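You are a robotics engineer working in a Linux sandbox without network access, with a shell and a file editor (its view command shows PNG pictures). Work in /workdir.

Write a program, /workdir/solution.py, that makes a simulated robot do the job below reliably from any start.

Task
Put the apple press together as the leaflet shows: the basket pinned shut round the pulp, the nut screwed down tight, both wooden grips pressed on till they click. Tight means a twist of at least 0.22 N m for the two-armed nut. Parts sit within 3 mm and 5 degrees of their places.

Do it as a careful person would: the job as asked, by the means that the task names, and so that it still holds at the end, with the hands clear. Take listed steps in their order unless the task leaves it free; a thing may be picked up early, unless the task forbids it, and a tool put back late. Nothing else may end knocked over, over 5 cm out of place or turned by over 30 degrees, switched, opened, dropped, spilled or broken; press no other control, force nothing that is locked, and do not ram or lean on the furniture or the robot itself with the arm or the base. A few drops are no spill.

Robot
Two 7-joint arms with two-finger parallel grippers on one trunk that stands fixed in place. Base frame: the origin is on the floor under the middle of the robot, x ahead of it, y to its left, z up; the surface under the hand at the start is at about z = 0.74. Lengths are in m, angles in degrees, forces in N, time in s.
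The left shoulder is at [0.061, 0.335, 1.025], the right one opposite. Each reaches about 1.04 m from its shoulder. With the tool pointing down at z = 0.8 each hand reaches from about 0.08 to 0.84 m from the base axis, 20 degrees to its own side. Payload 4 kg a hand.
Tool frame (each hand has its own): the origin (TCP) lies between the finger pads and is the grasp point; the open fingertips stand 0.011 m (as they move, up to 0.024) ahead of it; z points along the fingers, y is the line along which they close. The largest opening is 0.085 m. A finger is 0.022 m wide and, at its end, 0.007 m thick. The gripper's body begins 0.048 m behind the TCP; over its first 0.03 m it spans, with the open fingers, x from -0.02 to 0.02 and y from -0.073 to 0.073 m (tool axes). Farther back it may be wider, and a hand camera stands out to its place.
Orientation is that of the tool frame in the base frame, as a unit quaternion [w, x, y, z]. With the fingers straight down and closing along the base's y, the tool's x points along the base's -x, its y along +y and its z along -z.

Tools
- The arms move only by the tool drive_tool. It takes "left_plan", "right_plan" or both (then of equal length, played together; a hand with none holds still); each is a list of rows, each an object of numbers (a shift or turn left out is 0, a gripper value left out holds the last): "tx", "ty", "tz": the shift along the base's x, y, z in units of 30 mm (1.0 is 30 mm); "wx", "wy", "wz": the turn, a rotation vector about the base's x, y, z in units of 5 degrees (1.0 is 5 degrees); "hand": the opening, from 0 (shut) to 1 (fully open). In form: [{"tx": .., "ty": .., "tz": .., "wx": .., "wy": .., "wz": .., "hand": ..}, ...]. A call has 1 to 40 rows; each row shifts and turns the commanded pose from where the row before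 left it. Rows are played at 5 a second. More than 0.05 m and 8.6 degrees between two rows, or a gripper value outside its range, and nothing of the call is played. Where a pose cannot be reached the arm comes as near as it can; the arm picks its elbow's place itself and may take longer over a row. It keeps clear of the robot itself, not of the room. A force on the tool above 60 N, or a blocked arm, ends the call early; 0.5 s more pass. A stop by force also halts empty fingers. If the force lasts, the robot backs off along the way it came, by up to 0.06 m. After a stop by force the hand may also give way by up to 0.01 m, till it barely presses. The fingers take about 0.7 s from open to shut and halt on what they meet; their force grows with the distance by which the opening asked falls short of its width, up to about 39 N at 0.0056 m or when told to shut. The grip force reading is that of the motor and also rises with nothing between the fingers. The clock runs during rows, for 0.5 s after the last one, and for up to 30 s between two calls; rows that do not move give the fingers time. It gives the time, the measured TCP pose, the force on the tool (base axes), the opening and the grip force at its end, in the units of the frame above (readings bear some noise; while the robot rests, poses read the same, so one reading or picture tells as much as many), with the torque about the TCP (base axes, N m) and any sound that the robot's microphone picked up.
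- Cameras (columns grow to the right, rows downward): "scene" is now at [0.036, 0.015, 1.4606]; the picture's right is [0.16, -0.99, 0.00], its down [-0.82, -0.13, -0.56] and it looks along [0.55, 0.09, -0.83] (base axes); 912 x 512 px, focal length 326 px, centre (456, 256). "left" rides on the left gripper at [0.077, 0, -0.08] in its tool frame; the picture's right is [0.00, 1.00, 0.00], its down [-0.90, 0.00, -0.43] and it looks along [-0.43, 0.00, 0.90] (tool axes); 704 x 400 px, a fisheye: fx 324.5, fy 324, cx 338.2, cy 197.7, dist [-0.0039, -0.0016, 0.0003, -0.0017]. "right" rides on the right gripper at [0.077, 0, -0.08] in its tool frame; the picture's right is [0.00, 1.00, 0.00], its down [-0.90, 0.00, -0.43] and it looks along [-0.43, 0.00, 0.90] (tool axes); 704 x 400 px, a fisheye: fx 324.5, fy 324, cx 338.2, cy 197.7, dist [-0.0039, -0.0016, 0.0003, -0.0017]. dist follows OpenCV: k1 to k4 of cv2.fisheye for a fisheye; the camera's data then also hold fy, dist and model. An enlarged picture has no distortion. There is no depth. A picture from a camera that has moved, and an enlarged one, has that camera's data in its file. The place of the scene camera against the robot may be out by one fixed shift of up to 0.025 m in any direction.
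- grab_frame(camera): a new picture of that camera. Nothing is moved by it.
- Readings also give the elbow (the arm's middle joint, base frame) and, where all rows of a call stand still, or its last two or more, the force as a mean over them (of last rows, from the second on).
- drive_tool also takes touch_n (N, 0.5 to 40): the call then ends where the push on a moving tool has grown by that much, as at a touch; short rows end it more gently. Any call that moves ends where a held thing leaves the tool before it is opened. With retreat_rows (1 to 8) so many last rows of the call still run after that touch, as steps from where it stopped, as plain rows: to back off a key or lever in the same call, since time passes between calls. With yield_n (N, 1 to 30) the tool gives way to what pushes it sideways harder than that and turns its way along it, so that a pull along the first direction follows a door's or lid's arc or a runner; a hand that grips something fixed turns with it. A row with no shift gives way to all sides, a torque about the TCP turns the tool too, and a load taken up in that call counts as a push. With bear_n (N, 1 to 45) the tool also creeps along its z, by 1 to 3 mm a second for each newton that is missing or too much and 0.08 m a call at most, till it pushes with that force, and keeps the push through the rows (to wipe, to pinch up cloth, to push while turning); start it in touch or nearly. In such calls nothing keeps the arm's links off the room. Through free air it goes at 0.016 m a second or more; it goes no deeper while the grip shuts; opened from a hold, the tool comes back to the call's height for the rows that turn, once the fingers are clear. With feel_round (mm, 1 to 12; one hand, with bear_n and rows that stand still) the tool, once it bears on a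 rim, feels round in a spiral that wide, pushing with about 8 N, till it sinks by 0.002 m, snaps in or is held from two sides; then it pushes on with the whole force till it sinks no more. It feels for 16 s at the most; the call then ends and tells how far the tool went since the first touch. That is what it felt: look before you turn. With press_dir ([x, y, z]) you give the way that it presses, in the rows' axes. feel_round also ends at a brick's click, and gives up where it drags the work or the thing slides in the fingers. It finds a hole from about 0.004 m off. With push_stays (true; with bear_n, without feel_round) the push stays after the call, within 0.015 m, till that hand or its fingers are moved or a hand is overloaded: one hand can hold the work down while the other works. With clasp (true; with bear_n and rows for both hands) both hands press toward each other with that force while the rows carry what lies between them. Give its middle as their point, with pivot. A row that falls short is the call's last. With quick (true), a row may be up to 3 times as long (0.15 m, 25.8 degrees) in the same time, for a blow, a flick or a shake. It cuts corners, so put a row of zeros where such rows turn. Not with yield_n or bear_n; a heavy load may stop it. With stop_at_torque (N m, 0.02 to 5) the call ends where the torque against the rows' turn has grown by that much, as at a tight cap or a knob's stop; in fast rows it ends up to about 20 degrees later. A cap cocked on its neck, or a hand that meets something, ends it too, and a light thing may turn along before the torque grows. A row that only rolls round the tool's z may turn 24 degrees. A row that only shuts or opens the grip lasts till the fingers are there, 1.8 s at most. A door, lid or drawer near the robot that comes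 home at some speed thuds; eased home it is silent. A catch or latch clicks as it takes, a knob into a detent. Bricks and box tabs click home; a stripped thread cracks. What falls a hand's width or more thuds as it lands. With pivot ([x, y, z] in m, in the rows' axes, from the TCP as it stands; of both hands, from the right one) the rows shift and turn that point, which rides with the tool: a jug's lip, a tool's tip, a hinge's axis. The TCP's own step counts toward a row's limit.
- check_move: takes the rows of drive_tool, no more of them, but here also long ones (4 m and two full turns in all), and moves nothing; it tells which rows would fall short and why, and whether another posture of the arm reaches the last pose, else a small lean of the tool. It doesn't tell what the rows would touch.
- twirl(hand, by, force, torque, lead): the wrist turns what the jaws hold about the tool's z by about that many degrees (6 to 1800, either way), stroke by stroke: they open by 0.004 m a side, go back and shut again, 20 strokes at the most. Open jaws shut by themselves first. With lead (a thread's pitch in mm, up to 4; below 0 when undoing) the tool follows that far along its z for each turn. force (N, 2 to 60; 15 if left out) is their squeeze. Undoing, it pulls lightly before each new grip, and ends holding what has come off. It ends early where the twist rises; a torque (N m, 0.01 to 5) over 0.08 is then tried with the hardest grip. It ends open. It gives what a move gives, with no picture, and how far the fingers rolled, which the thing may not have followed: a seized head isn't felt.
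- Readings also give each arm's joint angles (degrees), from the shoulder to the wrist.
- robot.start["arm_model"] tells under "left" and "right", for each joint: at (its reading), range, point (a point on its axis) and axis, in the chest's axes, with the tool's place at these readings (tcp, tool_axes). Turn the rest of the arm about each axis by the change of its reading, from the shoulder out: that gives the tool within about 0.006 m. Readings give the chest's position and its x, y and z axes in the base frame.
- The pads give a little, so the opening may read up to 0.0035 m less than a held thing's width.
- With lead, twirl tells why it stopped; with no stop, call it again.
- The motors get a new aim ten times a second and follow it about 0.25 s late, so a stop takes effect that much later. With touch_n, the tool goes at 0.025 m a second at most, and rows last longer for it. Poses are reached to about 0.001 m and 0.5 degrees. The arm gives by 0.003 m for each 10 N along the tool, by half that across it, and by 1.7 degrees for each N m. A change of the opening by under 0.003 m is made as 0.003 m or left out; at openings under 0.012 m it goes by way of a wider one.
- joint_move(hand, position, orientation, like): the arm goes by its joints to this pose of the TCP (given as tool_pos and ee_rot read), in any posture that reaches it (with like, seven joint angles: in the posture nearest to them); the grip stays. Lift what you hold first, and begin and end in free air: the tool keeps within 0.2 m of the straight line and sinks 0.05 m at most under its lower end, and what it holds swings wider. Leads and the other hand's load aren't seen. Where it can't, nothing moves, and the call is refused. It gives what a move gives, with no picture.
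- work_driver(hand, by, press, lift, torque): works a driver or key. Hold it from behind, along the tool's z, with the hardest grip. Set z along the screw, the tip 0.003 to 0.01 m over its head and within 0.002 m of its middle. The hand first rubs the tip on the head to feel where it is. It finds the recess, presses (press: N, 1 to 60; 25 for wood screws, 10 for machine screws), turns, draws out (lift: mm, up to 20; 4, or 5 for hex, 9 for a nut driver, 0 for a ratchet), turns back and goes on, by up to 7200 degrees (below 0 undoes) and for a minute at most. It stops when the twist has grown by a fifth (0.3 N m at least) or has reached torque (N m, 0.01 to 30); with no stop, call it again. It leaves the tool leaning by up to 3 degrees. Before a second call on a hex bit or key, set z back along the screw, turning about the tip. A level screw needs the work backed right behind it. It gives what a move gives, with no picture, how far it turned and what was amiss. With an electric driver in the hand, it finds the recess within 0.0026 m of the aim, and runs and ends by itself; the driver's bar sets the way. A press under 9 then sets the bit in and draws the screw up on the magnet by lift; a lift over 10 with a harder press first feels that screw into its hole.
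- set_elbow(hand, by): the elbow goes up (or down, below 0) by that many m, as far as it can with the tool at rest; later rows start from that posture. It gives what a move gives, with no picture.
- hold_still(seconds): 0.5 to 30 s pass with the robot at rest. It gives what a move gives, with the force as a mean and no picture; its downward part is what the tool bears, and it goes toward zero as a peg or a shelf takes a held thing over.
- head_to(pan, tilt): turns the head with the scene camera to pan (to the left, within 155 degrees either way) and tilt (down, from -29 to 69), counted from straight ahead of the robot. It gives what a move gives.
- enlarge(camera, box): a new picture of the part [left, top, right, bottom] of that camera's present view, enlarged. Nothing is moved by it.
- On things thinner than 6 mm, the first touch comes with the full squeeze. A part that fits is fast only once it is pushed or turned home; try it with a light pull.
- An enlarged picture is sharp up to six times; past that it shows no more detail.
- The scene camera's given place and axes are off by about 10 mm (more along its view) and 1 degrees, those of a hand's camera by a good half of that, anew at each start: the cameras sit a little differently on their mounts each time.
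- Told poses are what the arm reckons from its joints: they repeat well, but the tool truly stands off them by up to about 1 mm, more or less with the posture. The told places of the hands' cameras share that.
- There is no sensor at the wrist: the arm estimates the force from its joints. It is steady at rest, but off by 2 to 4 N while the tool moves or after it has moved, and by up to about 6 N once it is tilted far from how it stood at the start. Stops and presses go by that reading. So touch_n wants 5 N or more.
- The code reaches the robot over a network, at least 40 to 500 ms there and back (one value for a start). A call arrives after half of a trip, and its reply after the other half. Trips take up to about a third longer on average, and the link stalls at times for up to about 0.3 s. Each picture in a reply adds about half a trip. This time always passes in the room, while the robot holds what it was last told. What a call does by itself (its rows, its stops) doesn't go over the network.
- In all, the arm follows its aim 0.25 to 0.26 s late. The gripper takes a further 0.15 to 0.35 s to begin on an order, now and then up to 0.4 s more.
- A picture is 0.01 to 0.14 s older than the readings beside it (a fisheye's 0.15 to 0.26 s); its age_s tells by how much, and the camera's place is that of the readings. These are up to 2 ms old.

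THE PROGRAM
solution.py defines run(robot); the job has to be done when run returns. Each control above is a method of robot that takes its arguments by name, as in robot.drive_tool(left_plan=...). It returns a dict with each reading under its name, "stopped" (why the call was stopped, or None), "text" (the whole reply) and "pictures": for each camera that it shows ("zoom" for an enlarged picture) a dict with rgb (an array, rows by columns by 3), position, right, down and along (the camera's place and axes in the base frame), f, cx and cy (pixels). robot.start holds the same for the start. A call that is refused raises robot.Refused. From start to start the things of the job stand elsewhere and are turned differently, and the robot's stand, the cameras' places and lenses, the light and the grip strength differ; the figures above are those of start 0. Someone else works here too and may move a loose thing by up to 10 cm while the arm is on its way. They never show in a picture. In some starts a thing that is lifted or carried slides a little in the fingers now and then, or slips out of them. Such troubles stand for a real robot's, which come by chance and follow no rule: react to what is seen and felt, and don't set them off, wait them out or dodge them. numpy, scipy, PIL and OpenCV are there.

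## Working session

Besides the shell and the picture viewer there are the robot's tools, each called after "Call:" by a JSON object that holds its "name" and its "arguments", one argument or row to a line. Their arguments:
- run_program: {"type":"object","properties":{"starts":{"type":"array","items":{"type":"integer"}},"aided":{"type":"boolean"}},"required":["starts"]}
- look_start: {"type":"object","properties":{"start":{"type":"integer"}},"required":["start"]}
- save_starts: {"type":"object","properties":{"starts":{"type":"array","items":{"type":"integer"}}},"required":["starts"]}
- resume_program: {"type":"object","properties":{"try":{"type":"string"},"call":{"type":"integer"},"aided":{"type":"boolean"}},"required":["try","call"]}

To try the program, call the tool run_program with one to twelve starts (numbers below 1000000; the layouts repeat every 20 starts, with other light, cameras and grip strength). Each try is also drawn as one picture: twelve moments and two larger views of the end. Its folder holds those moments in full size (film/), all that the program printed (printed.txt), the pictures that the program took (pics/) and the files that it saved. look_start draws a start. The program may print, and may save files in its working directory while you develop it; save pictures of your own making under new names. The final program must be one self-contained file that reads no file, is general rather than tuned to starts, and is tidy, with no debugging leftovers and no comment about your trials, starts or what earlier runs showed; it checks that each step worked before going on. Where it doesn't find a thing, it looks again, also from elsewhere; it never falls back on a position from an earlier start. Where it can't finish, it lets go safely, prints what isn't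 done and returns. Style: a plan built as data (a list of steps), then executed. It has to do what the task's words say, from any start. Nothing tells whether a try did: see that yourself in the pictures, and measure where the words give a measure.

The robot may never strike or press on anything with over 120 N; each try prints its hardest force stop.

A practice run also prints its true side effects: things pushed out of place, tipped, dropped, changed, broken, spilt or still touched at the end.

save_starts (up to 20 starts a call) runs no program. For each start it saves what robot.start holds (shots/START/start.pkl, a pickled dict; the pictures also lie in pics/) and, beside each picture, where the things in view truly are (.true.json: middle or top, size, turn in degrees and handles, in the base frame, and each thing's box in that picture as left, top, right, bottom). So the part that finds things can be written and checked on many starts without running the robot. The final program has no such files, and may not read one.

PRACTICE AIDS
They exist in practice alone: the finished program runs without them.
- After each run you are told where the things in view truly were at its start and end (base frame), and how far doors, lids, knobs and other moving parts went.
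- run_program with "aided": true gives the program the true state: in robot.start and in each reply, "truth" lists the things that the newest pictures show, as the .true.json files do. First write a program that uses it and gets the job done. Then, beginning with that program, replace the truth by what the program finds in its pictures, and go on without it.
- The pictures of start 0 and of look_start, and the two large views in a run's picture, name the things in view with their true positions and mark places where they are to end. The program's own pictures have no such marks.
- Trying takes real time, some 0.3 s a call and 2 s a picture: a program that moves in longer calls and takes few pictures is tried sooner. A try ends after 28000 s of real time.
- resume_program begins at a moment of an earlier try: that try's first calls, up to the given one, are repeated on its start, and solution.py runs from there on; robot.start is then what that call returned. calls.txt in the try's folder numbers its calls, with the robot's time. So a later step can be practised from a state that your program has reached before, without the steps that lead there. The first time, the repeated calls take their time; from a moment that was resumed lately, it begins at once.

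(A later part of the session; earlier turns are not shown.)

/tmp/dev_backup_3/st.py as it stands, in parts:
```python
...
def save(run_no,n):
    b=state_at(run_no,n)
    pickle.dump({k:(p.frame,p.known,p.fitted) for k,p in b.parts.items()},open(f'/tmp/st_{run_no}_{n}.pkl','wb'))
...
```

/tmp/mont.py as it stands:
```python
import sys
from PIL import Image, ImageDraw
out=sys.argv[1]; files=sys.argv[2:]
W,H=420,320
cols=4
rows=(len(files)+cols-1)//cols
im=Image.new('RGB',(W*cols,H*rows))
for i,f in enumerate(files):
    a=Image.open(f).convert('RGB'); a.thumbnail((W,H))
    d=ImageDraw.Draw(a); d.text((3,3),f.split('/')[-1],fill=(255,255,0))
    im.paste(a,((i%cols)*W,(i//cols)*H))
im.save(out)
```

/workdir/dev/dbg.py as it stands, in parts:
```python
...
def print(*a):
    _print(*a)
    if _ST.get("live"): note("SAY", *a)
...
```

View /tmp/m136.png

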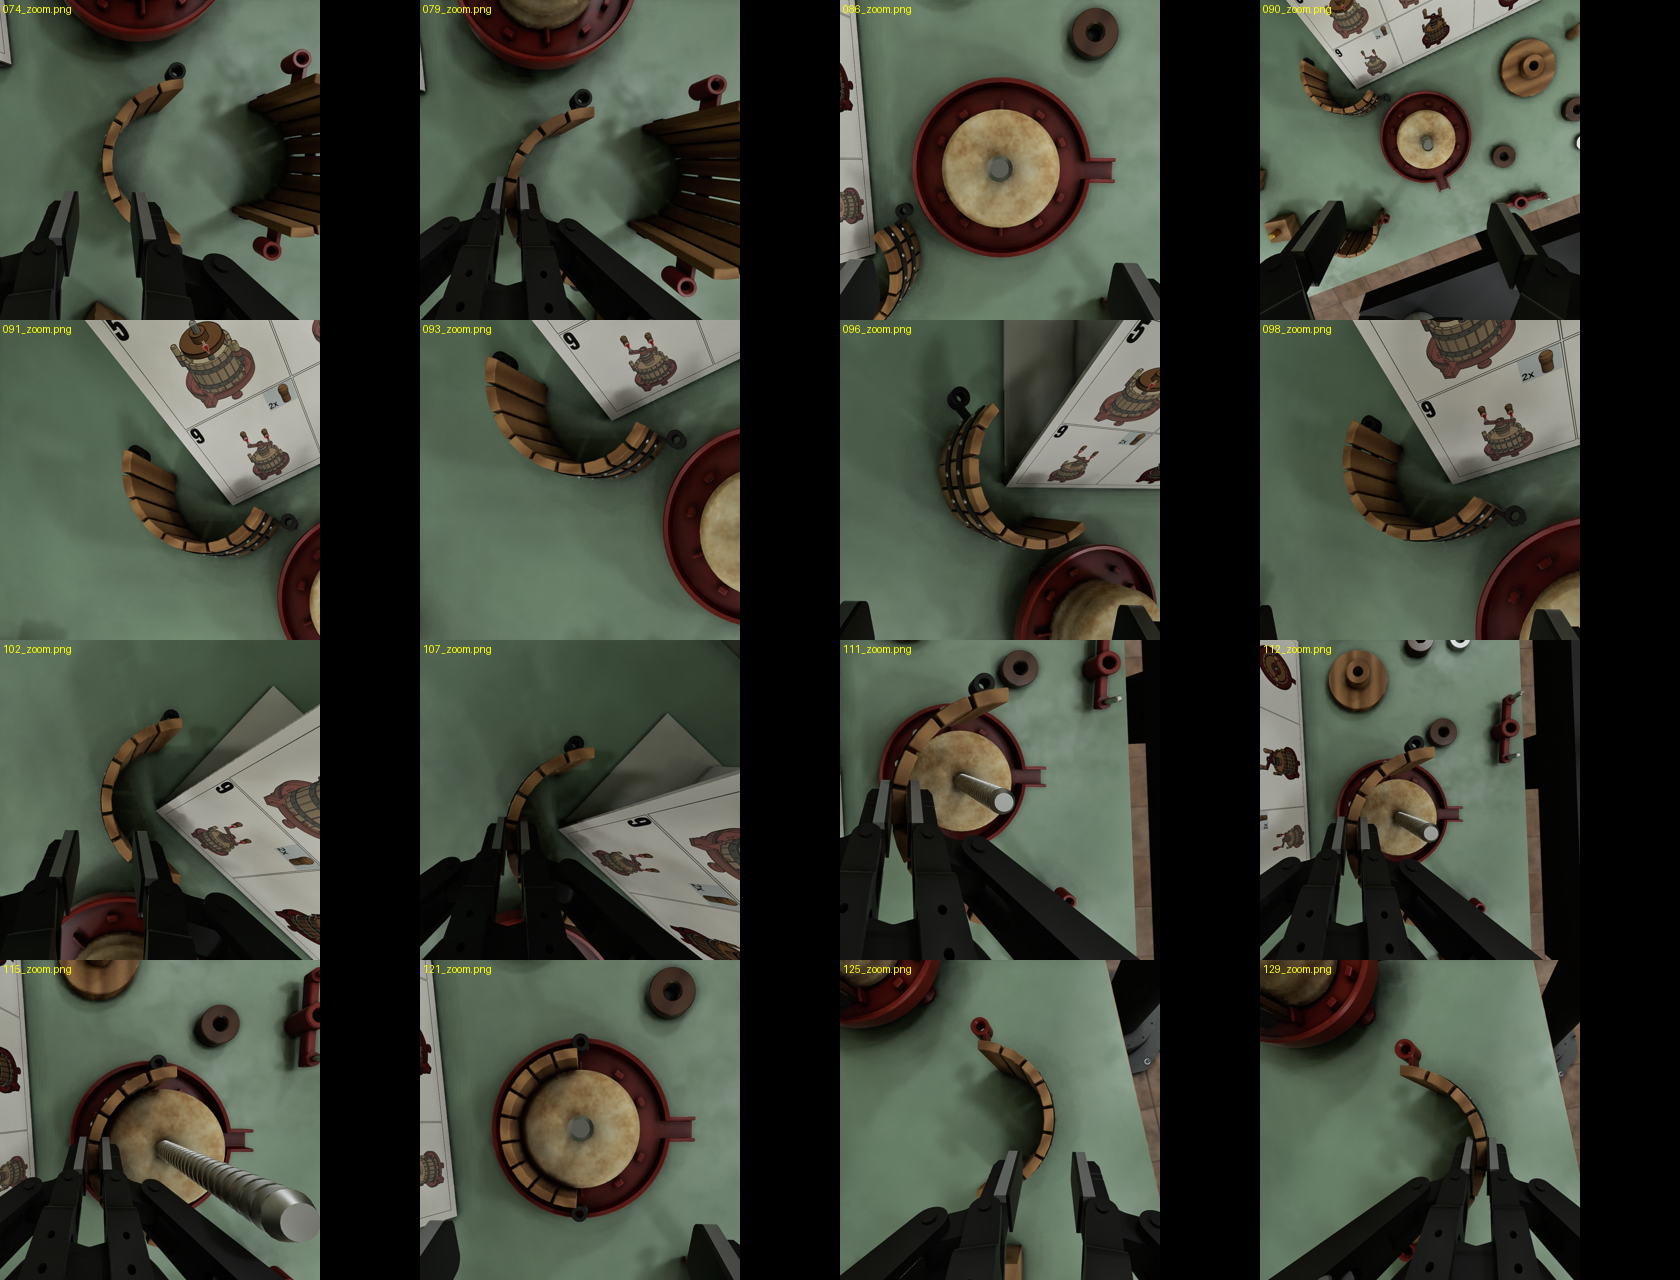

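```bash
cd /workdir/runs/038_start136/pics; python - <<'E'
from PIL import Image
fs=['074_zoom.png','102_zoom.png','096_zoom.png']
ims=[Image.open(f).convert('RGB') for f in fs]
print([i.size for i in ims])
W=sum(i.width for i in ims); H=max(i.height for i in ims)
o=Image.new('RGB',(W,H)); x=0
for i in ims: o.paste(i,(x,0)); x+=i.width
o.save('/tmp/m136b.png')
E
python /tmp/mont.py /tmp/m136c.png $(ls *_zoom.png | sed -n 56,75p)
```

```text
[(704, 704), (704, 704), (704, 704)]
```

View /tmp/m136b.png

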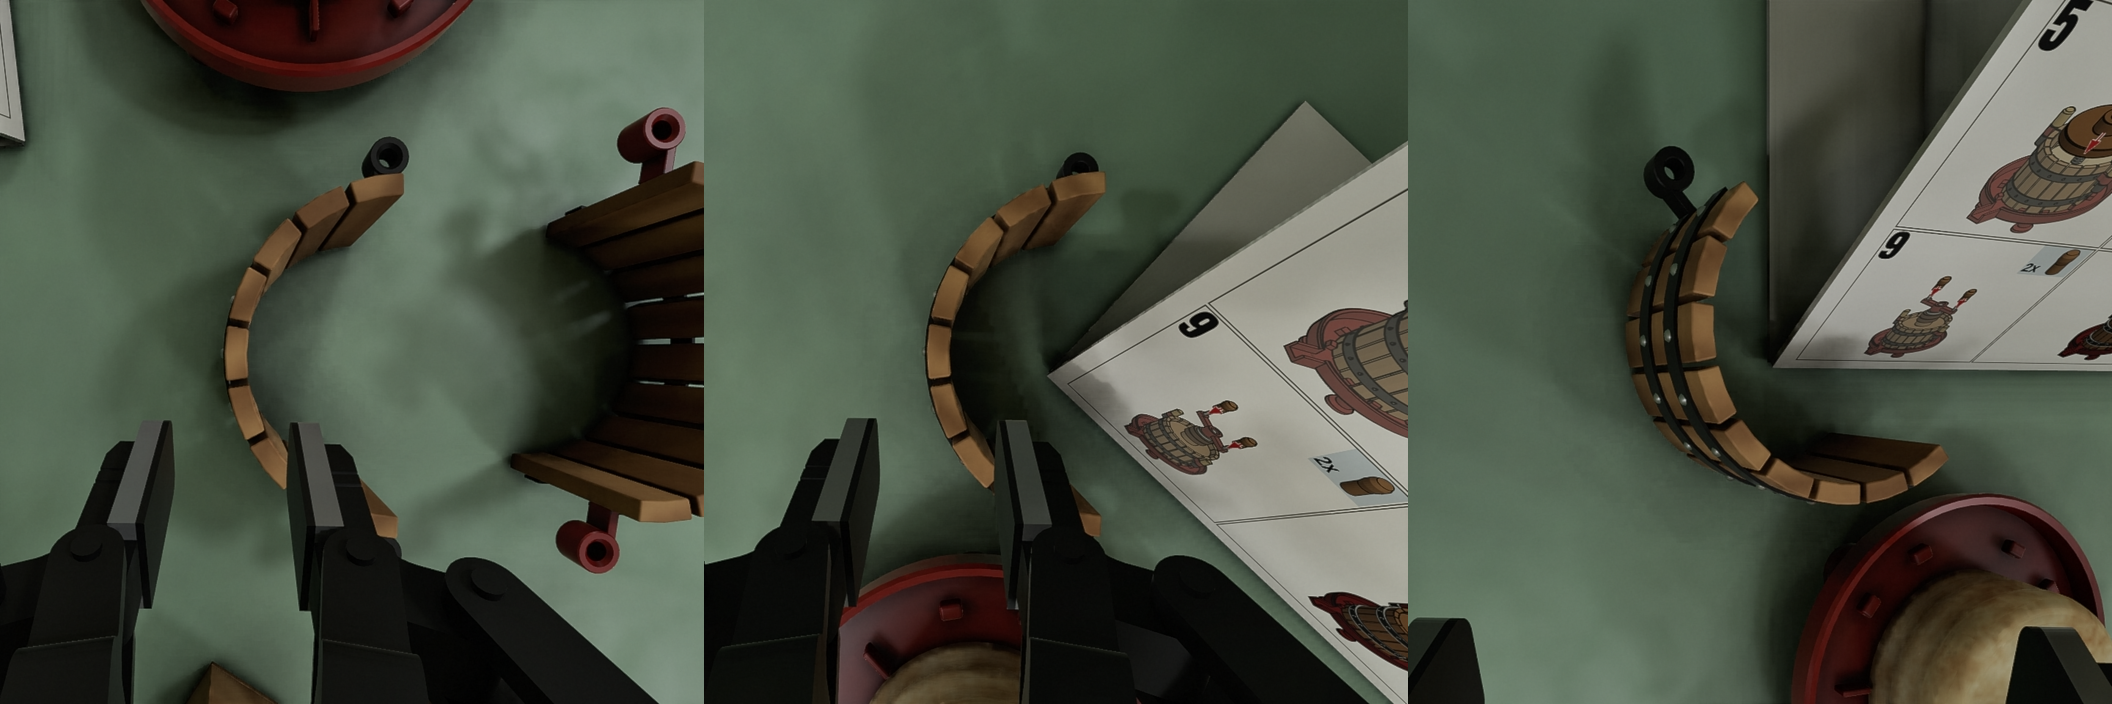

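View /tmp/m136c.png

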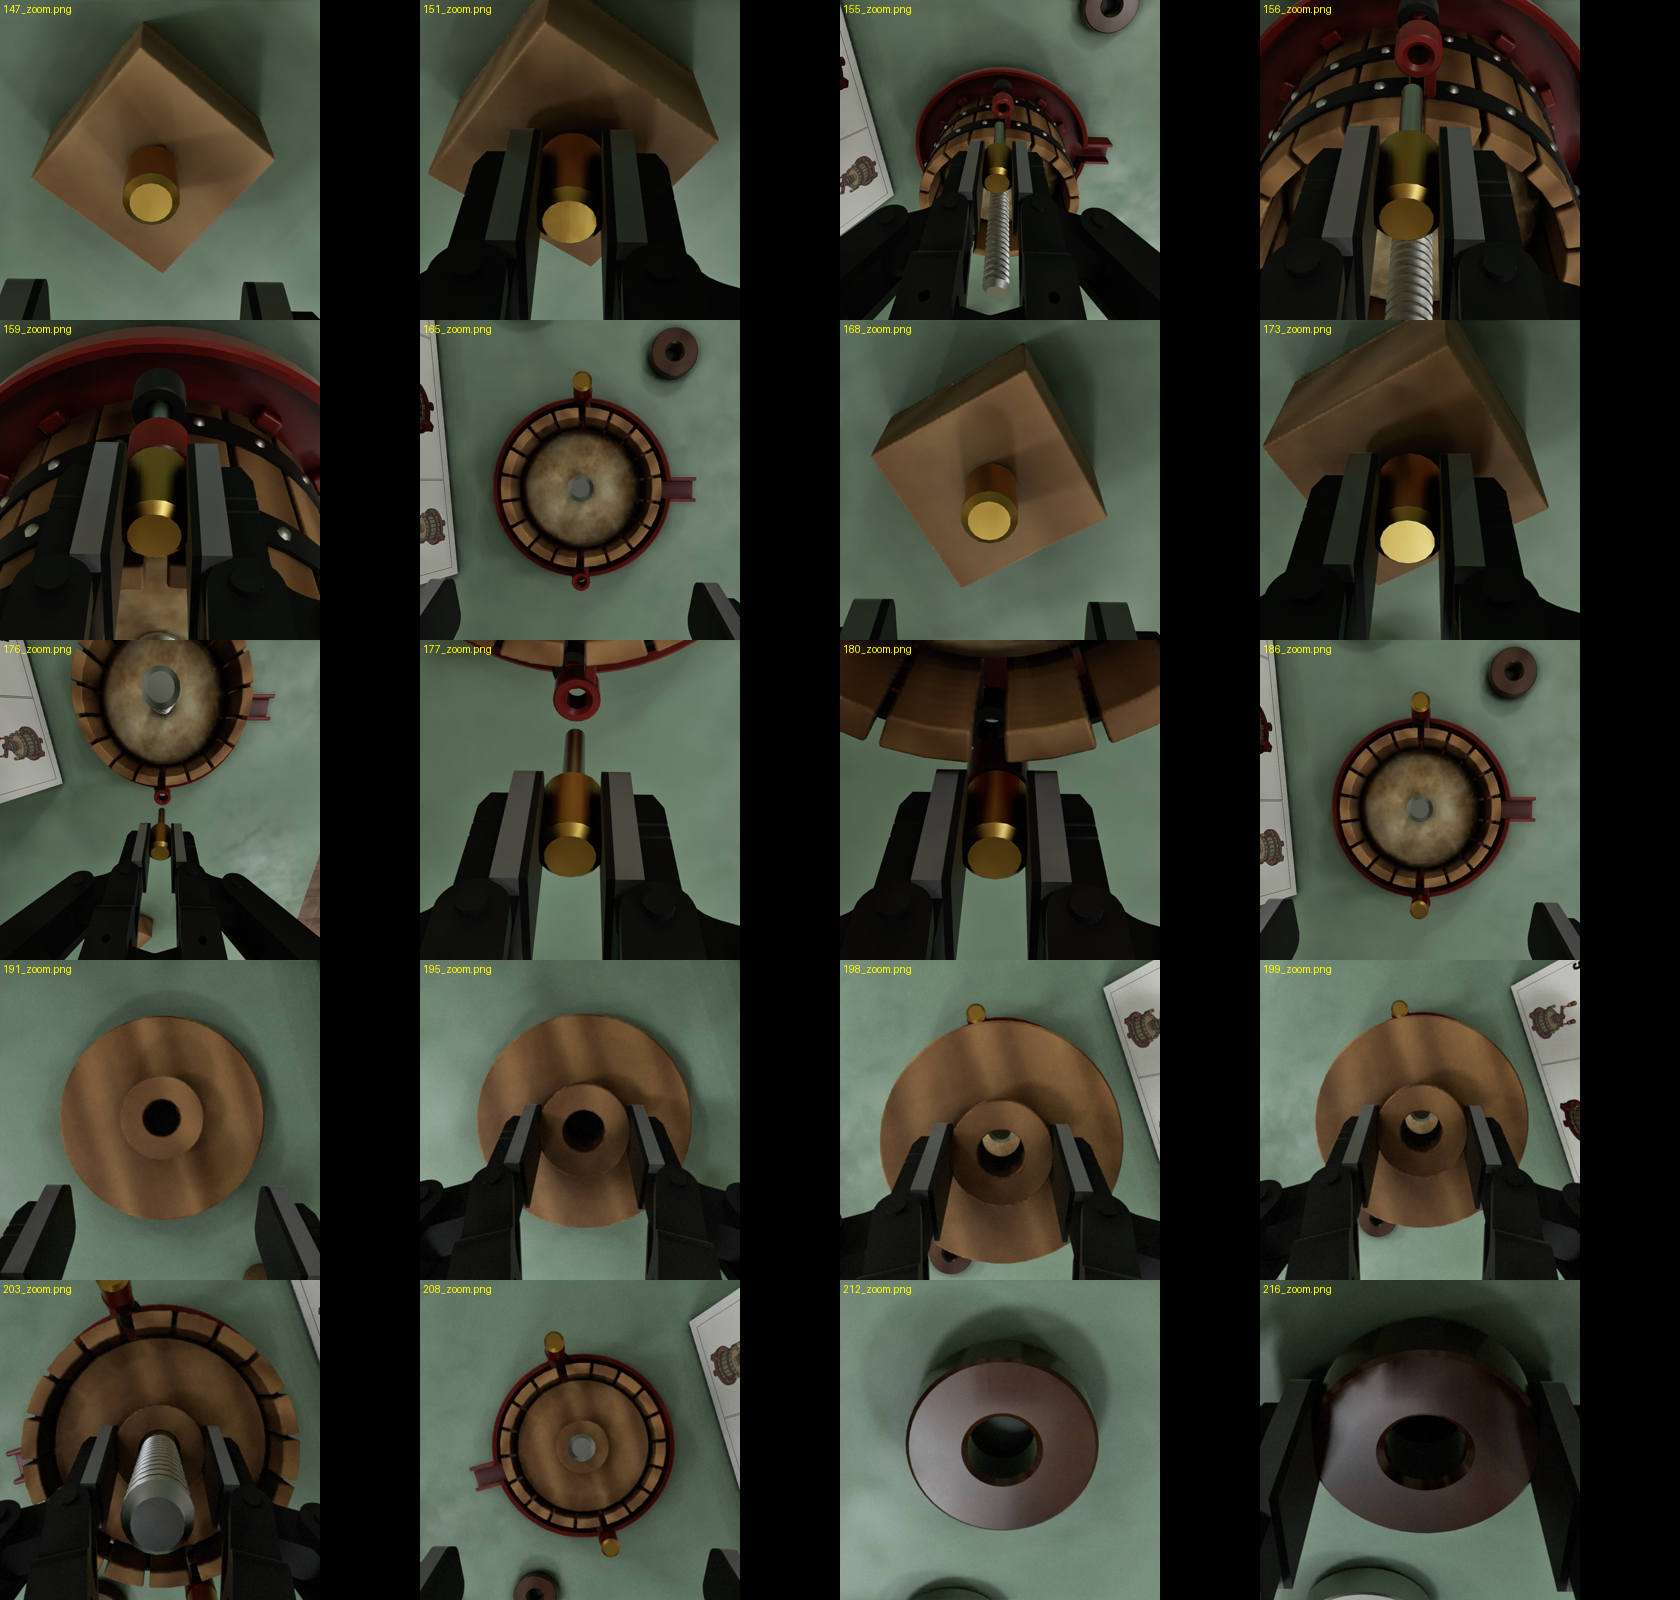

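```bash
cd /workdir/dev; cat p2_vision.py
```

```text
# --------------------------------------------------------------------------------------- vision

# Middle and spread of log(red / green), log(blue / green) and log(brightness), in a picture
# that is balanced so that the table reads TABLE_RGB.
TABLE_RGB = np.array([120, 150, 120])
COLOURS = {
    "table": ((-0.21, -0.21, -0.2), (0.035, 0.06, 0.6)),
    "wood": ((0.24, -0.5, -0.6), (0.1, 0.12, 0.6)),
    "brown": ((0.28, -0.31, -0.9), (0.12, 0.09, 0.35)),
    "red": ((0.88, -0.18, -1.0), (0.27, 0.12, 0.6)),
    "black": ((-0.06, -0.14, -1.8), (0.09, 0.1, 0.45)),
    "steel": ((-0.05, -0.15, -0.2), (0.04, 0.07, 0.5)),
    "brass": ((0.17, -1.15, -0.6), (0.16, 0.23, 0.6)),
    "paper": ((-0.04, -0.13, 0.25), (0.05, 0.07, 0.3)),
}


def table_colour(rgb, expected=None):
    """The colour of the table in a picture: of its green pixels, or of those with the expected hue."""
    pixels = rgb[::4, ::4].reshape(-1, 3).astype(float)
    pixels = pixels[pixels.min(1) > 50]
    if expected is None:
        return np.median(pixels[pixels.argmax(1) == 1], 0)
    alike = pixels[np.ptp(np.log(pixels / expected), axis=1) < 0.06]
    return expected * np.median(alike / expected) if len(alike) > rgb.size / 500 else expected


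def sample(image, pixels):
    flat = pixels.reshape(-1, pixels.shape[-2], 2).astype(np.float32)
    values = cv2.remap(image, flat, None, cv2.INTER_LINEAR, borderMode=cv2.BORDER_REPLICATE)
    return values.reshape(pixels.shape[:-1] + image.shape[2:])


class View:
    """An enlarged picture with its camera. mount corrects the camera's told pose; fingers is (shape, pose)."""

    def __init__(self, picture, mount, table, fingers):
        self.lens, self.mount, self.fingers = picture, mount, fingers
        self.told = np.eye(4)
        self.told[:3] = np.column_stack([picture[key] for key in ("right", "down", "along", "position")])
        self.rgb = cv2.GaussianBlur((picture["rgb"] * TABLE_RGB / table + 6).astype(np.float32), (0, 0), 0.9)
        red, green, blue = np.moveaxis(self.rgb, 2, 0)
        self.features = np.log(np.stack([red / green, blue / green, (red + green + blue) / 408], 2))
        self.maps = {}

    @property
    def eye(self):
        return (self.told @ self.mount)[:3, 3]

    def project(self, points, change=np.eye(4)):
        lens, seen = self.lens, carry(inverse(self.told @ self.mount @ change), points)
        return seen[..., :2] / np.maximum(seen[..., 2:], MM) * lens["f"] + (lens["cx"], lens["cy"])

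    def shows(self, points):
        pixels = self.project(points)
        return ((pixels > 3) & (pixels < np.array(self.rgb.shape[1::-1]) - 4)).all(-1)

    def likeness(self, colour):
        """How well each pixel agrees with a colour, from 0 to 1."""
        if colour not in self.maps:
            middle, spread = np.array(COLOURS[colour], np.float32)
            self.maps[colour] = 1 / (1 + ((((self.features - middle) / spread) ** 2).sum(2) / 7) ** 3)
        return self.maps[colour]


@dataclass
class Edges:
    """Points on the visible edges of a shape; rim marks those on its outline."""
    points: np.ndarray
    outward: np.ndarray
    colours: np.ndarray
    rim: np.ndarray


def some(items, most):
    """About so many of the items, spread evenly but in step with no pattern among them."""
    return items[np.arange(len(items)) * 0.618034 % 1 * len(items) < most]


def visible_edges(view, shape, frame, most, blockers=()):
    eye = carry(inverse(frame), view.eye)
    rays = unit(eye - shape.points)
    left, right = (rays * shape.left).sum(1), (rays * shape.right).sum(1)
    rim = left * right < 0
    crease = (np.minimum(left, right) > 0.1) & ((shape.left * shape.right).sum(1) < 0.8)
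    across = np.cross(shape.tangents, rays)
    chosen = np.flatnonzero((rim | crease) & (np.linalg.norm(across, axis=1) > 0.25))
    chosen = chosen[view.shows(carry(frame, shape.points[chosen]))] if blockers else chosen
    chosen = some(chosen, most)
    for other, place in [(shape, frame), *blockers]:
        there = inverse(place) @ frame
        chosen = chosen[~other.hides(carry(there, eye), carry(there, shape.points[chosen]))]
    across = unit(across[chosen])
    across *= np.sign((across * (shape.left + shape.right)[chosen]).sum(1) + 1e-9)[:, None]
    return Edges(shape.points[chosen], across, shape.edge_colours[chosen], rim[chosen])


def contrast(view, shape, frame, shifts, margin):
    """For each shift of a shape: how well each of its colours ends, and the table begins, along its outline."""
    edges = visible_edges(view, shape, frame, 300)
    eye = carry(inverse(frame), view.eye)
    inside, outside = (edges.points + side * margin * edges.outward for side in (-1, 1))
    outline = edges.rim & shape.hides(eye, 2 * inside - eye) & ~shape.hides(eye, 2 * outside - eye)
    # Upright steel mirrors the table, so it only counts where there is nothing else.
    colours = set(edges.colours[outline]) - {"steel"} or set(edges.colours[outline])
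    scores, weights = [np.zeros(len(shifts))], [1e-6]
    for colour in sorted(colours):
        group = np.flatnonzero(outline & (edges.colours == colour))
        weights.append(np.sqrt(len(group)))
        group = some(group, 32)
        inner, outer = (view.project(carry(frame, side[group]) + shifts[:, None]) for side in (inside, outside))
        own, other = view.likeness(colour), (1 - view.likeness(colour) + view.likeness("table")) / 2
        scores.append(np.log((sample(own, inner) * sample(other, outer)).mean(1) + 0.02))
    return np.exp(np.average(scores, 0, weights)) * bool(colours)


def grid(reach=0, step=1):
    """Level shifts on a square lattice that reaches so far each way."""
    ticks = step * np.arange(-round(reach / step), round(reach / step) + 1)
    return np.stack(np.meshgrid(ticks, ticks, 0), -1).reshape(-1, 3)


def search(view, shape, frames, shifts, margin):
    """The best places of a shape among all frames and shifts, as (score, pose), best first."""
    found = []
    for frame in frames:
        scores = contrast(view, shape, frame, shifts, margin)
        for _ in range(3):
            best = scores.argmax()
            found.append((scores[best], pose(shifts[best]) @ frame))
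            scores[np.linalg.norm(shifts - shifts[best], axis=1) < shape.radius] = -1
    distinct = []
    for score, frame in sorted(found, key=lambda item: -item[0]):
        middle = carry(frame, shape.middle)
        if all(np.linalg.norm(middle - carry(other, shape.middle)) > 0.6 * shape.radius for _, other in distinct):
            distinct.append((score, frame))
    return distinct


def match_edges(view, frame, edges, reach):
    """Looks across each edge for the picture's own. Gives pixels, normals, pixels a metre and strengths."""
    points = carry(frame, edges.points)
    pixels = view.project(points)
    normals = (view.project(carry(frame, edges.points + MM * edges.outward)) - pixels) / MM
    scales = np.linalg.norm(normals, axis=1)
    normals = unit(normals)
    width = max(reach * np.median(scales), 1.5)
    steps = np.arange(-int(2 * width) - 8, int(2 * width) + 9) / 2
    line = pixels[:, None] + normals[:, None] * steps[:, None]
    rgb = sample(view.rgb, line)
    slope = np.linalg.norm(np.roll(rgb, -2, 1) - np.roll(rgb, 2, 1), axis=2)
    slope[:, :2] = slope[:, -2:] = 0
    strength = slope / (0.05 * rgb.mean(2) + 4)
    peak = (slope >= np.roll(slope, 1, 1)) & (slope >= np.roll(slope, -1, 1)) & (abs(steps) <= width)
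    score = peak * strength ** 2 / (strength ** 2 + 1)
    for colour in np.unique(edges.colours):
        group = edges.colours == colour
        own = sample(view.likeness(colour) - 0.5 * view.likeness("table"), line[group])
        score[group] *= 0.6 + 0.25 * np.roll(own, 6, 1) - 0.15 * np.roll(own, -6, 1) * edges.rim[group, None]
    rows, best = np.arange(len(points)), (score * np.exp(-(steps / width) ** 2)).argmax(1).clip(1, len(steps) - 2)
    before, at, after = (slope[rows, best + i] for i in (-1, 0, 1))
    offsets = steps[best] + np.clip((before - after) / np.minimum(before - 2 * at + after, -1e-6), -1, 1) / 4
    return pixels + normals * offsets[:, None], normals, scales, score[rows, best] * view.shows(points)


@dataclass
class Fit:
    """A pose, the share of the shape's edges that the pictures bear out, and the camera's correction."""
    frame: np.ndarray
    quality: float
    change: np.ndarray


def refine(views, shape, start, spread, axes=np.eye(4), blockers=(), reach=4 * MM, mount_spread=(0,) * 6):
    """Fits a shape's edges to pictures. spread: how far it may shift (mm) and turn about the given axes."""
    centre = axes.copy()
    centre[:3, 3] = carry(start, shape.middle)
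    spreads = np.array([*spread, *mount_spread]) * np.tile([MM, MM, MM, 1, 1, 1], 2)
    free = np.eye(12)[spreads > 0] * spreads

    def unpack(values):
        v = values @ free
        return centre @ pose(v[:3], v[3:6]) @ inverse(centre) @ start, pose(v[6:9], v[9:])

    def misses(values):
        frame, change = unpack(values)
        return np.concatenate([((view.project(carry(frame, edges.points), change) - pixels) * normals).sum(1) / scales
                               for view, edges, (pixels, normals, scales, _) in matches])

    values = np.zeros(len(free))
    for width in np.repeat(np.geomspace(reach, 0.8 * MM, 5), 2):
        frame, change = unpack(values)
        matches = []
        for view in views:
            moved = copy(view)
            moved.mount = view.mount @ change
            edges = visible_edges(moved, shape, frame, 700, [view.fingers, *blockers])
            if len(edges.points) < 8:
                return Fit(start, 0, np.eye(4))
            matches.append((view, edges, match_edges(moved, frame, edges, width)))
        scales, strengths = (np.concatenate([match[2][i] for match in matches]) for i in (2, 3))
        noise = np.maximum(width / 3, 0.6 / scales)
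        slopes = np.array([misses(values + 1e-3 * step) - misses(values) for step in np.eye(len(free))]).T * 1e3
        for _ in range(3):
            miss = misses(values)
            weights = strengths / (noise ** 2 + miss ** 2) * 60 * len(views) / len(miss)
            pulls = slopes.T * weights
            values -= np.linalg.solve(pulls @ slopes + np.eye(len(free)), pulls @ miss + values)
    agreed = np.minimum(strengths / 0.4, 1) * (abs(misses(values)) < 0.4 * MM + 0.7 / scales)
    frame, change = unpack(values)
    return Fit(frame, agreed.mean(), change)


def locate_pan(views, around, reach):
    """The pan's pose, to a few mm, from pictures whose cameras may disagree by as much."""
    places = [search(view, PAN, [around], grid(reach, 3 * MM), 6 * MM)[0][1][:3, 3] for view in views]
    spout = max(range(0, 360, 3), key=lambda yaw: sum(
        contrast(view, SPOUT, pose(place, yaw * Z), grid(), 5 * MM)[0] for view, place in zip(views, places)))
    return pose(np.mean(places, 0), spout * Z)
```

```bash
cd /workdir/dev; cat p3_motion.py
```

```text
# ---------------------------------------------------------------------------------------- hands

SHOULDERS = {"left": np.array([0.061, 0.335, 1.025]), "right": np.array([0.061, -0.335, 1.025])}
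UPPER_ARM, FOREARM, WRIST_TO_TCP = 0.4208, 0.3143, 0.3095
CAMERA = pose((0.077, 0, -0.08)) @ pose(turn=-25.5 * Y) @ pose(turn=90 * Z)
WIDEST = 0.085
MIDLINE = 0.08  # each hand keeps to its own side of this y where it can
EASY_JOINTS = [-30, 20, 0, 80, 0, 85, 15]


class Trouble(Exception):
    """Something went wrong; another attempt may mend it."""


def pointing(yaw, pitch=0):
    """The tool pointing down with its camera toward yaw + 180; pitch leans its body away from the camera."""
    return pose(turn=yaw * Z) @ pose(turn=(180 + pitch) * Y)


def backed(tool, by):
    return tool @ pose(-by * Z)


def camera_over(point, height, yaw, pitch):
    """The tool's pose that has its camera straight over a point, at a height."""
    tool = pointing(yaw, pitch)
    return pose(np.array([point[0], point[1], height]) - (tool @ CAMERA)[:3, 3]) @ tool


def camera_on(point, distance, tool):
    """A tool's pose, shifted so that its camera has a point at a distance, clear of the fingers."""
    return pose(point - carry(tool @ CAMERA, distance * unit(Z - 0.14 * Y))) @ tool


def lean_and_yaw(tool):
    lean = swing(-Z, tool[:3, 2])
    return lean, bearing(-(pose(turn=-lean) @ tool)[:3, 0])


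def headroom(tool, opening):
    """How far a hand could sink before its fingertips touch the table or its body comes close to it."""
    corners = hand_shape(round(opening / MM)).corners
    return min(carry(tool, corners)[:, 2] - 0.06 * (fingertip(opening) - corners[:, 2])) - TABLE


def drive_row(start, end):
    shift = (end[:3, 3] - start[:3, 3]) / 0.03
    turn = Rotation.from_matrix(end[:3, :3] @ start[:3, :3].T).as_rotvec(degrees=True) / 5
    return dict(zip(("tx", "ty", "tz", "wx", "wy", "wz"), map(float, (*shift, *turn))))


class Hand:
    """One arm with its gripper and camera. readings is shared by both hands and holds the newest reply.

    load is the part in the fingers, hold its pose in the tool frame; snaps counts the snaps heard.
    """

    def __init__(self, robot, side, readings):
        self.robot, self.side, self.readings = robot, side, readings
        self.shoulder = SHOULDERS[side]
        self.mount = np.eye(4)
        self.table = table_colour(readings["pictures"][side]["rgb"])
        self.load = self.hold = None
        self.stuck, self.snaps = False, 0

    @property
    def tool(self):
        w, x, y, z = self.readings[f"{self.side}_ee_rot"]
        return pose(self.readings[f"{self.side}_tool_pos"], Rotation.from_quat([x, y, z, w]).as_rotvec(degrees=True))

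    @property
    def opening(self):
        return self.readings[f"{self.side}_grip_width"]

    @property
    def torque(self):
        """The torque on the tool about the vertical."""
        return self.readings[f"{self.side}_moment"][2]

    @property
    def body(self):
        """Points all over the hand and its load, in the tool frame."""
        points = hand_shape(round(self.opening / MM)).cloud
        return np.concatenate([points, carry(self.hold, self.load.shape.cloud)]) if self.load else points

    @property
    def joints(self):
        return self.readings[f"{self.side}_joint angles"]

    @property
    def twisted(self):
        """Whether the arm has got stuck, wound its shoulder far round, or (with no load) bent its wrist backward."""
        return self.stuck or max(abs(self.joints[0]), abs(self.joints[2])) > 120 or self.joints[5] < 0 and not self.load

    def easy_yaw(self, point):
        """The tool's yaw over a point that leaves the last joint in the middle of its range."""
        return bearing(point[:2] - self.shoulder[:2]) + 180

    def wrist(self, tool):
        """Roughly how far the last joint stands from the middle of its range at a pose."""
        return wrap(lean_and_yaw(tool)[1] - self.easy_yaw(tool[:3, 3]))

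    def strain(self, tool):
        """How hard a pose is on the arm; over 2 it is too near the robot, or the end of its reach or of a joint."""
        wrist = backed(tool, WRIST_TO_TCP)[:3, 3]
        stretch, along = np.linalg.norm(wrist - self.shoulder), unit(wrist - self.shoulder)
        across = max((MIDLINE - wrist[1]) * np.sign(self.shoulder[1]), 0)
        from_trunk = max(np.hypot(wrist[0], max(abs(wrist[1]) - 0.3, 0)), 0.05)
        from_other_arm = np.linalg.norm(wrist - self.shoulder * (1, -1, 1))
        cosine = np.clip((FOREARM ** 2 + stretch ** 2 - UPPER_ARM ** 2) / (2 * FOREARM * stretch), -1, 1)
        forearm = cosine * along - np.sqrt(1 - cosine ** 2) * unit(Z - along * along[2])
        bend, roll = angle_between(forearm, tool[:3, 2]), self.wrist(tool)
        return (((stretch - 0.495) / 0.21) ** 8 + ((bend - 62) / 45) ** 8 + (roll / 130) ** 8
                + (roll / 300) ** 2 + (across / 0.22) ** 2 + (0.16 / from_trunk) ** 6 + (0.22 / from_other_arm) ** 6)

    def call(self, control, **arguments):
        """Calls a control of the robot, and notices when the load is lost."""
        try:
            reply = getattr(self.robot, control)(**arguments)
        except self.robot.Refused as refusal:
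            raise Trouble(f"{control} was refused: {refusal}") from refusal
        self.readings.update(reply)
        self.snaps += any("heard" in line and "snap" in line for line in reply["text"].splitlines())
        if part := self.load:
            part.frame = self.tool @ self.hold
            if self.opening < 3 * MM or "left the tool" in reply["text"]:
                self.load, part.known = None, False
                raise Trouble(f"the {part.name} slipped out of the fingers")
        return reply

    def drive(self, rows, **options):
        """Plays some rows. Tells whether they all ran, with no stop and none out of reach."""
        reply = self.call("drive_tool", **{f"{self.side}_plan": rows}, **options)
        return not reply["stopped"] and "out of reach" not in reply["text"]

    def path(self, start, goal, step):
        """Poses along a straight line, turning the way round that the wrist's range allows."""
        (lean, yaw), (last_lean, last_yaw) = lean_and_yaw(start), lean_and_yaw(goal)
        shift, turn = goal[:3, 3] - start[:3, 3], wrap(last_yaw - yaw)
        if abs(turn) > 20:
            rough = self.wrist(goal) - self.joints[6] * (1 if self.side == "right" else -1)
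            turn = rough + wrap(turn - rough)
        count = int(max(np.linalg.norm(shift) / step, (abs(turn) + np.linalg.norm(last_lean - lean)) / 8)) + 1
        return [pose(start[:3, 3] + k * shift, lean + k * (last_lean - lean)) @ pointing(yaw + k * turn)
                for k in np.linspace(0, 1, count + 1)]

    def follow(self, goals, step, **options):
        """Goes straight from goal to goal and settles. Tells whether it got through without a stop."""
        poses = [self.tool]
        for goal in goals:
            poses += self.path(poses[-1], goal, step)[1:]
        rows = [drive_row(*pair) for pair in pairwise(poses + poses[-1:] * 2)]
        return all(self.drive(rows[i:i + 40], **options) for i in range(0, len(rows), 40))

    def move(self, *goals, step=0.02):
        if not self.follow(goals, step):
            self.stuck = True
            raise Trouble(f"the {self.side} arm was stopped on its way")

    def feel(self, goal, step=3 * MM, force=6):
        """Goes slowly toward a pose until it touches something. Gives the distance that is left."""
        self.follow([goal], step, touch_n=force)
        return np.linalg.norm(goal[:3, 3] - self.tool[:3, 3])

    def jump(self, goal):
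        """Goes to a pose by the joints and into an easy posture, on a way that isn't known beforehand."""
        x, y, z, w = map(float, Rotation.from_matrix(goal[:3, :3]).as_quat())
        self.call("joint_move", hand=self.side, position=goal[:3, 3].tolist(), orientation=[w, x, y, z],
                  like=EASY_JOINTS)
        self.stuck = False

    def roll(self, by, step=6, **options):
        """Turns about the vertical. Tells whether it got through without a stop."""
        count = int(abs(by) / step) + 1
        return self.drive([{"wz": float(by / count / 5)}] * count + [{"wz": 0.0}], **options)

    def spread(self, opening):
        self.load = None
        self.drive([{"hand": float(min(opening / WIDEST, 1))}])

    def look(self, point, half):
        """An enlarged picture that shows a point and so much room round it."""
        seen = carry(inverse(self.tool @ CAMERA), point)
        middle = (338, 198) + 324 * unit(seen[:2]) * np.radians(angle_between(seen, Z))
        size = np.clip(324 * np.arctan(half / np.linalg.norm(seen)), 45, 200)
        middle = np.clip(middle, size, np.array([704, 400]) - size)
        reply = self.call("enlarge", camera=self.side, box=[int(edge) for edge in (*middle - size, *middle + size)])
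        picture = reply["pictures"]["zoom"]
        fingers = hand_shape(round(self.opening / MM), False), self.tool
        return View(picture, self.mount, table_colour(picture["rgb"], self.table), fingers)


class Room:
    """The free room over the table between some things, given as (shape, pose)."""

    def __init__(self, things):
        self.tree = cKDTree(np.concatenate([carry(frame, shape.cloud) for shape, frame in things] + [-Z[None]]))
        self.crowdings = {}

    def gaps(self, points, most):
        return np.minimum(self.tree.query(points, distance_upper_bound=most)[0], most)

    def clear(self, tool, body, margin):
        """The lowest pose, from this one up, at which a body keeps a margin from everything."""
        while True:
            points = carry(tool, body)
            if min(self.gaps(points, margin).min(), points[:, 2].min() - TABLE) >= margin:
                return tool
            tool = raised(tool, 0.007)

    def bars(self, hand, tool):
        """Whether things stand in the way of a hand's shape that comes to this pose, fingertips first."""
        return hand.hides(10 * Z, carry(inverse(tool), self.tree.data) + MM * Z).sum() > 2

    def crowding(self, tool, width, opening):
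        """How cramped a hand is that opens from a width: 0 with room to spare, infinite where it can't get in."""
        key = (*tool[:3].round(3).flat, width, opening)
        if key not in self.crowdings:
            self.crowdings[key] = np.inf
            if min(headroom(tool, width), headroom(tool, opening)) > -2.5 * MM:
                hand = hand_shape(round(opening / MM))
                gaps = self.gaps(carry(tool, hand.cloud[hand.cloud[:, 2] < fingertip(opening) - 6 * MM]), 0.015)
                if gaps.min() > 3 * MM and not self.bars(hand, tool):
                    self.crowdings[key] = 300 * ((0.015 - gaps) ** 2).sum()
        return self.crowdings[key]
```

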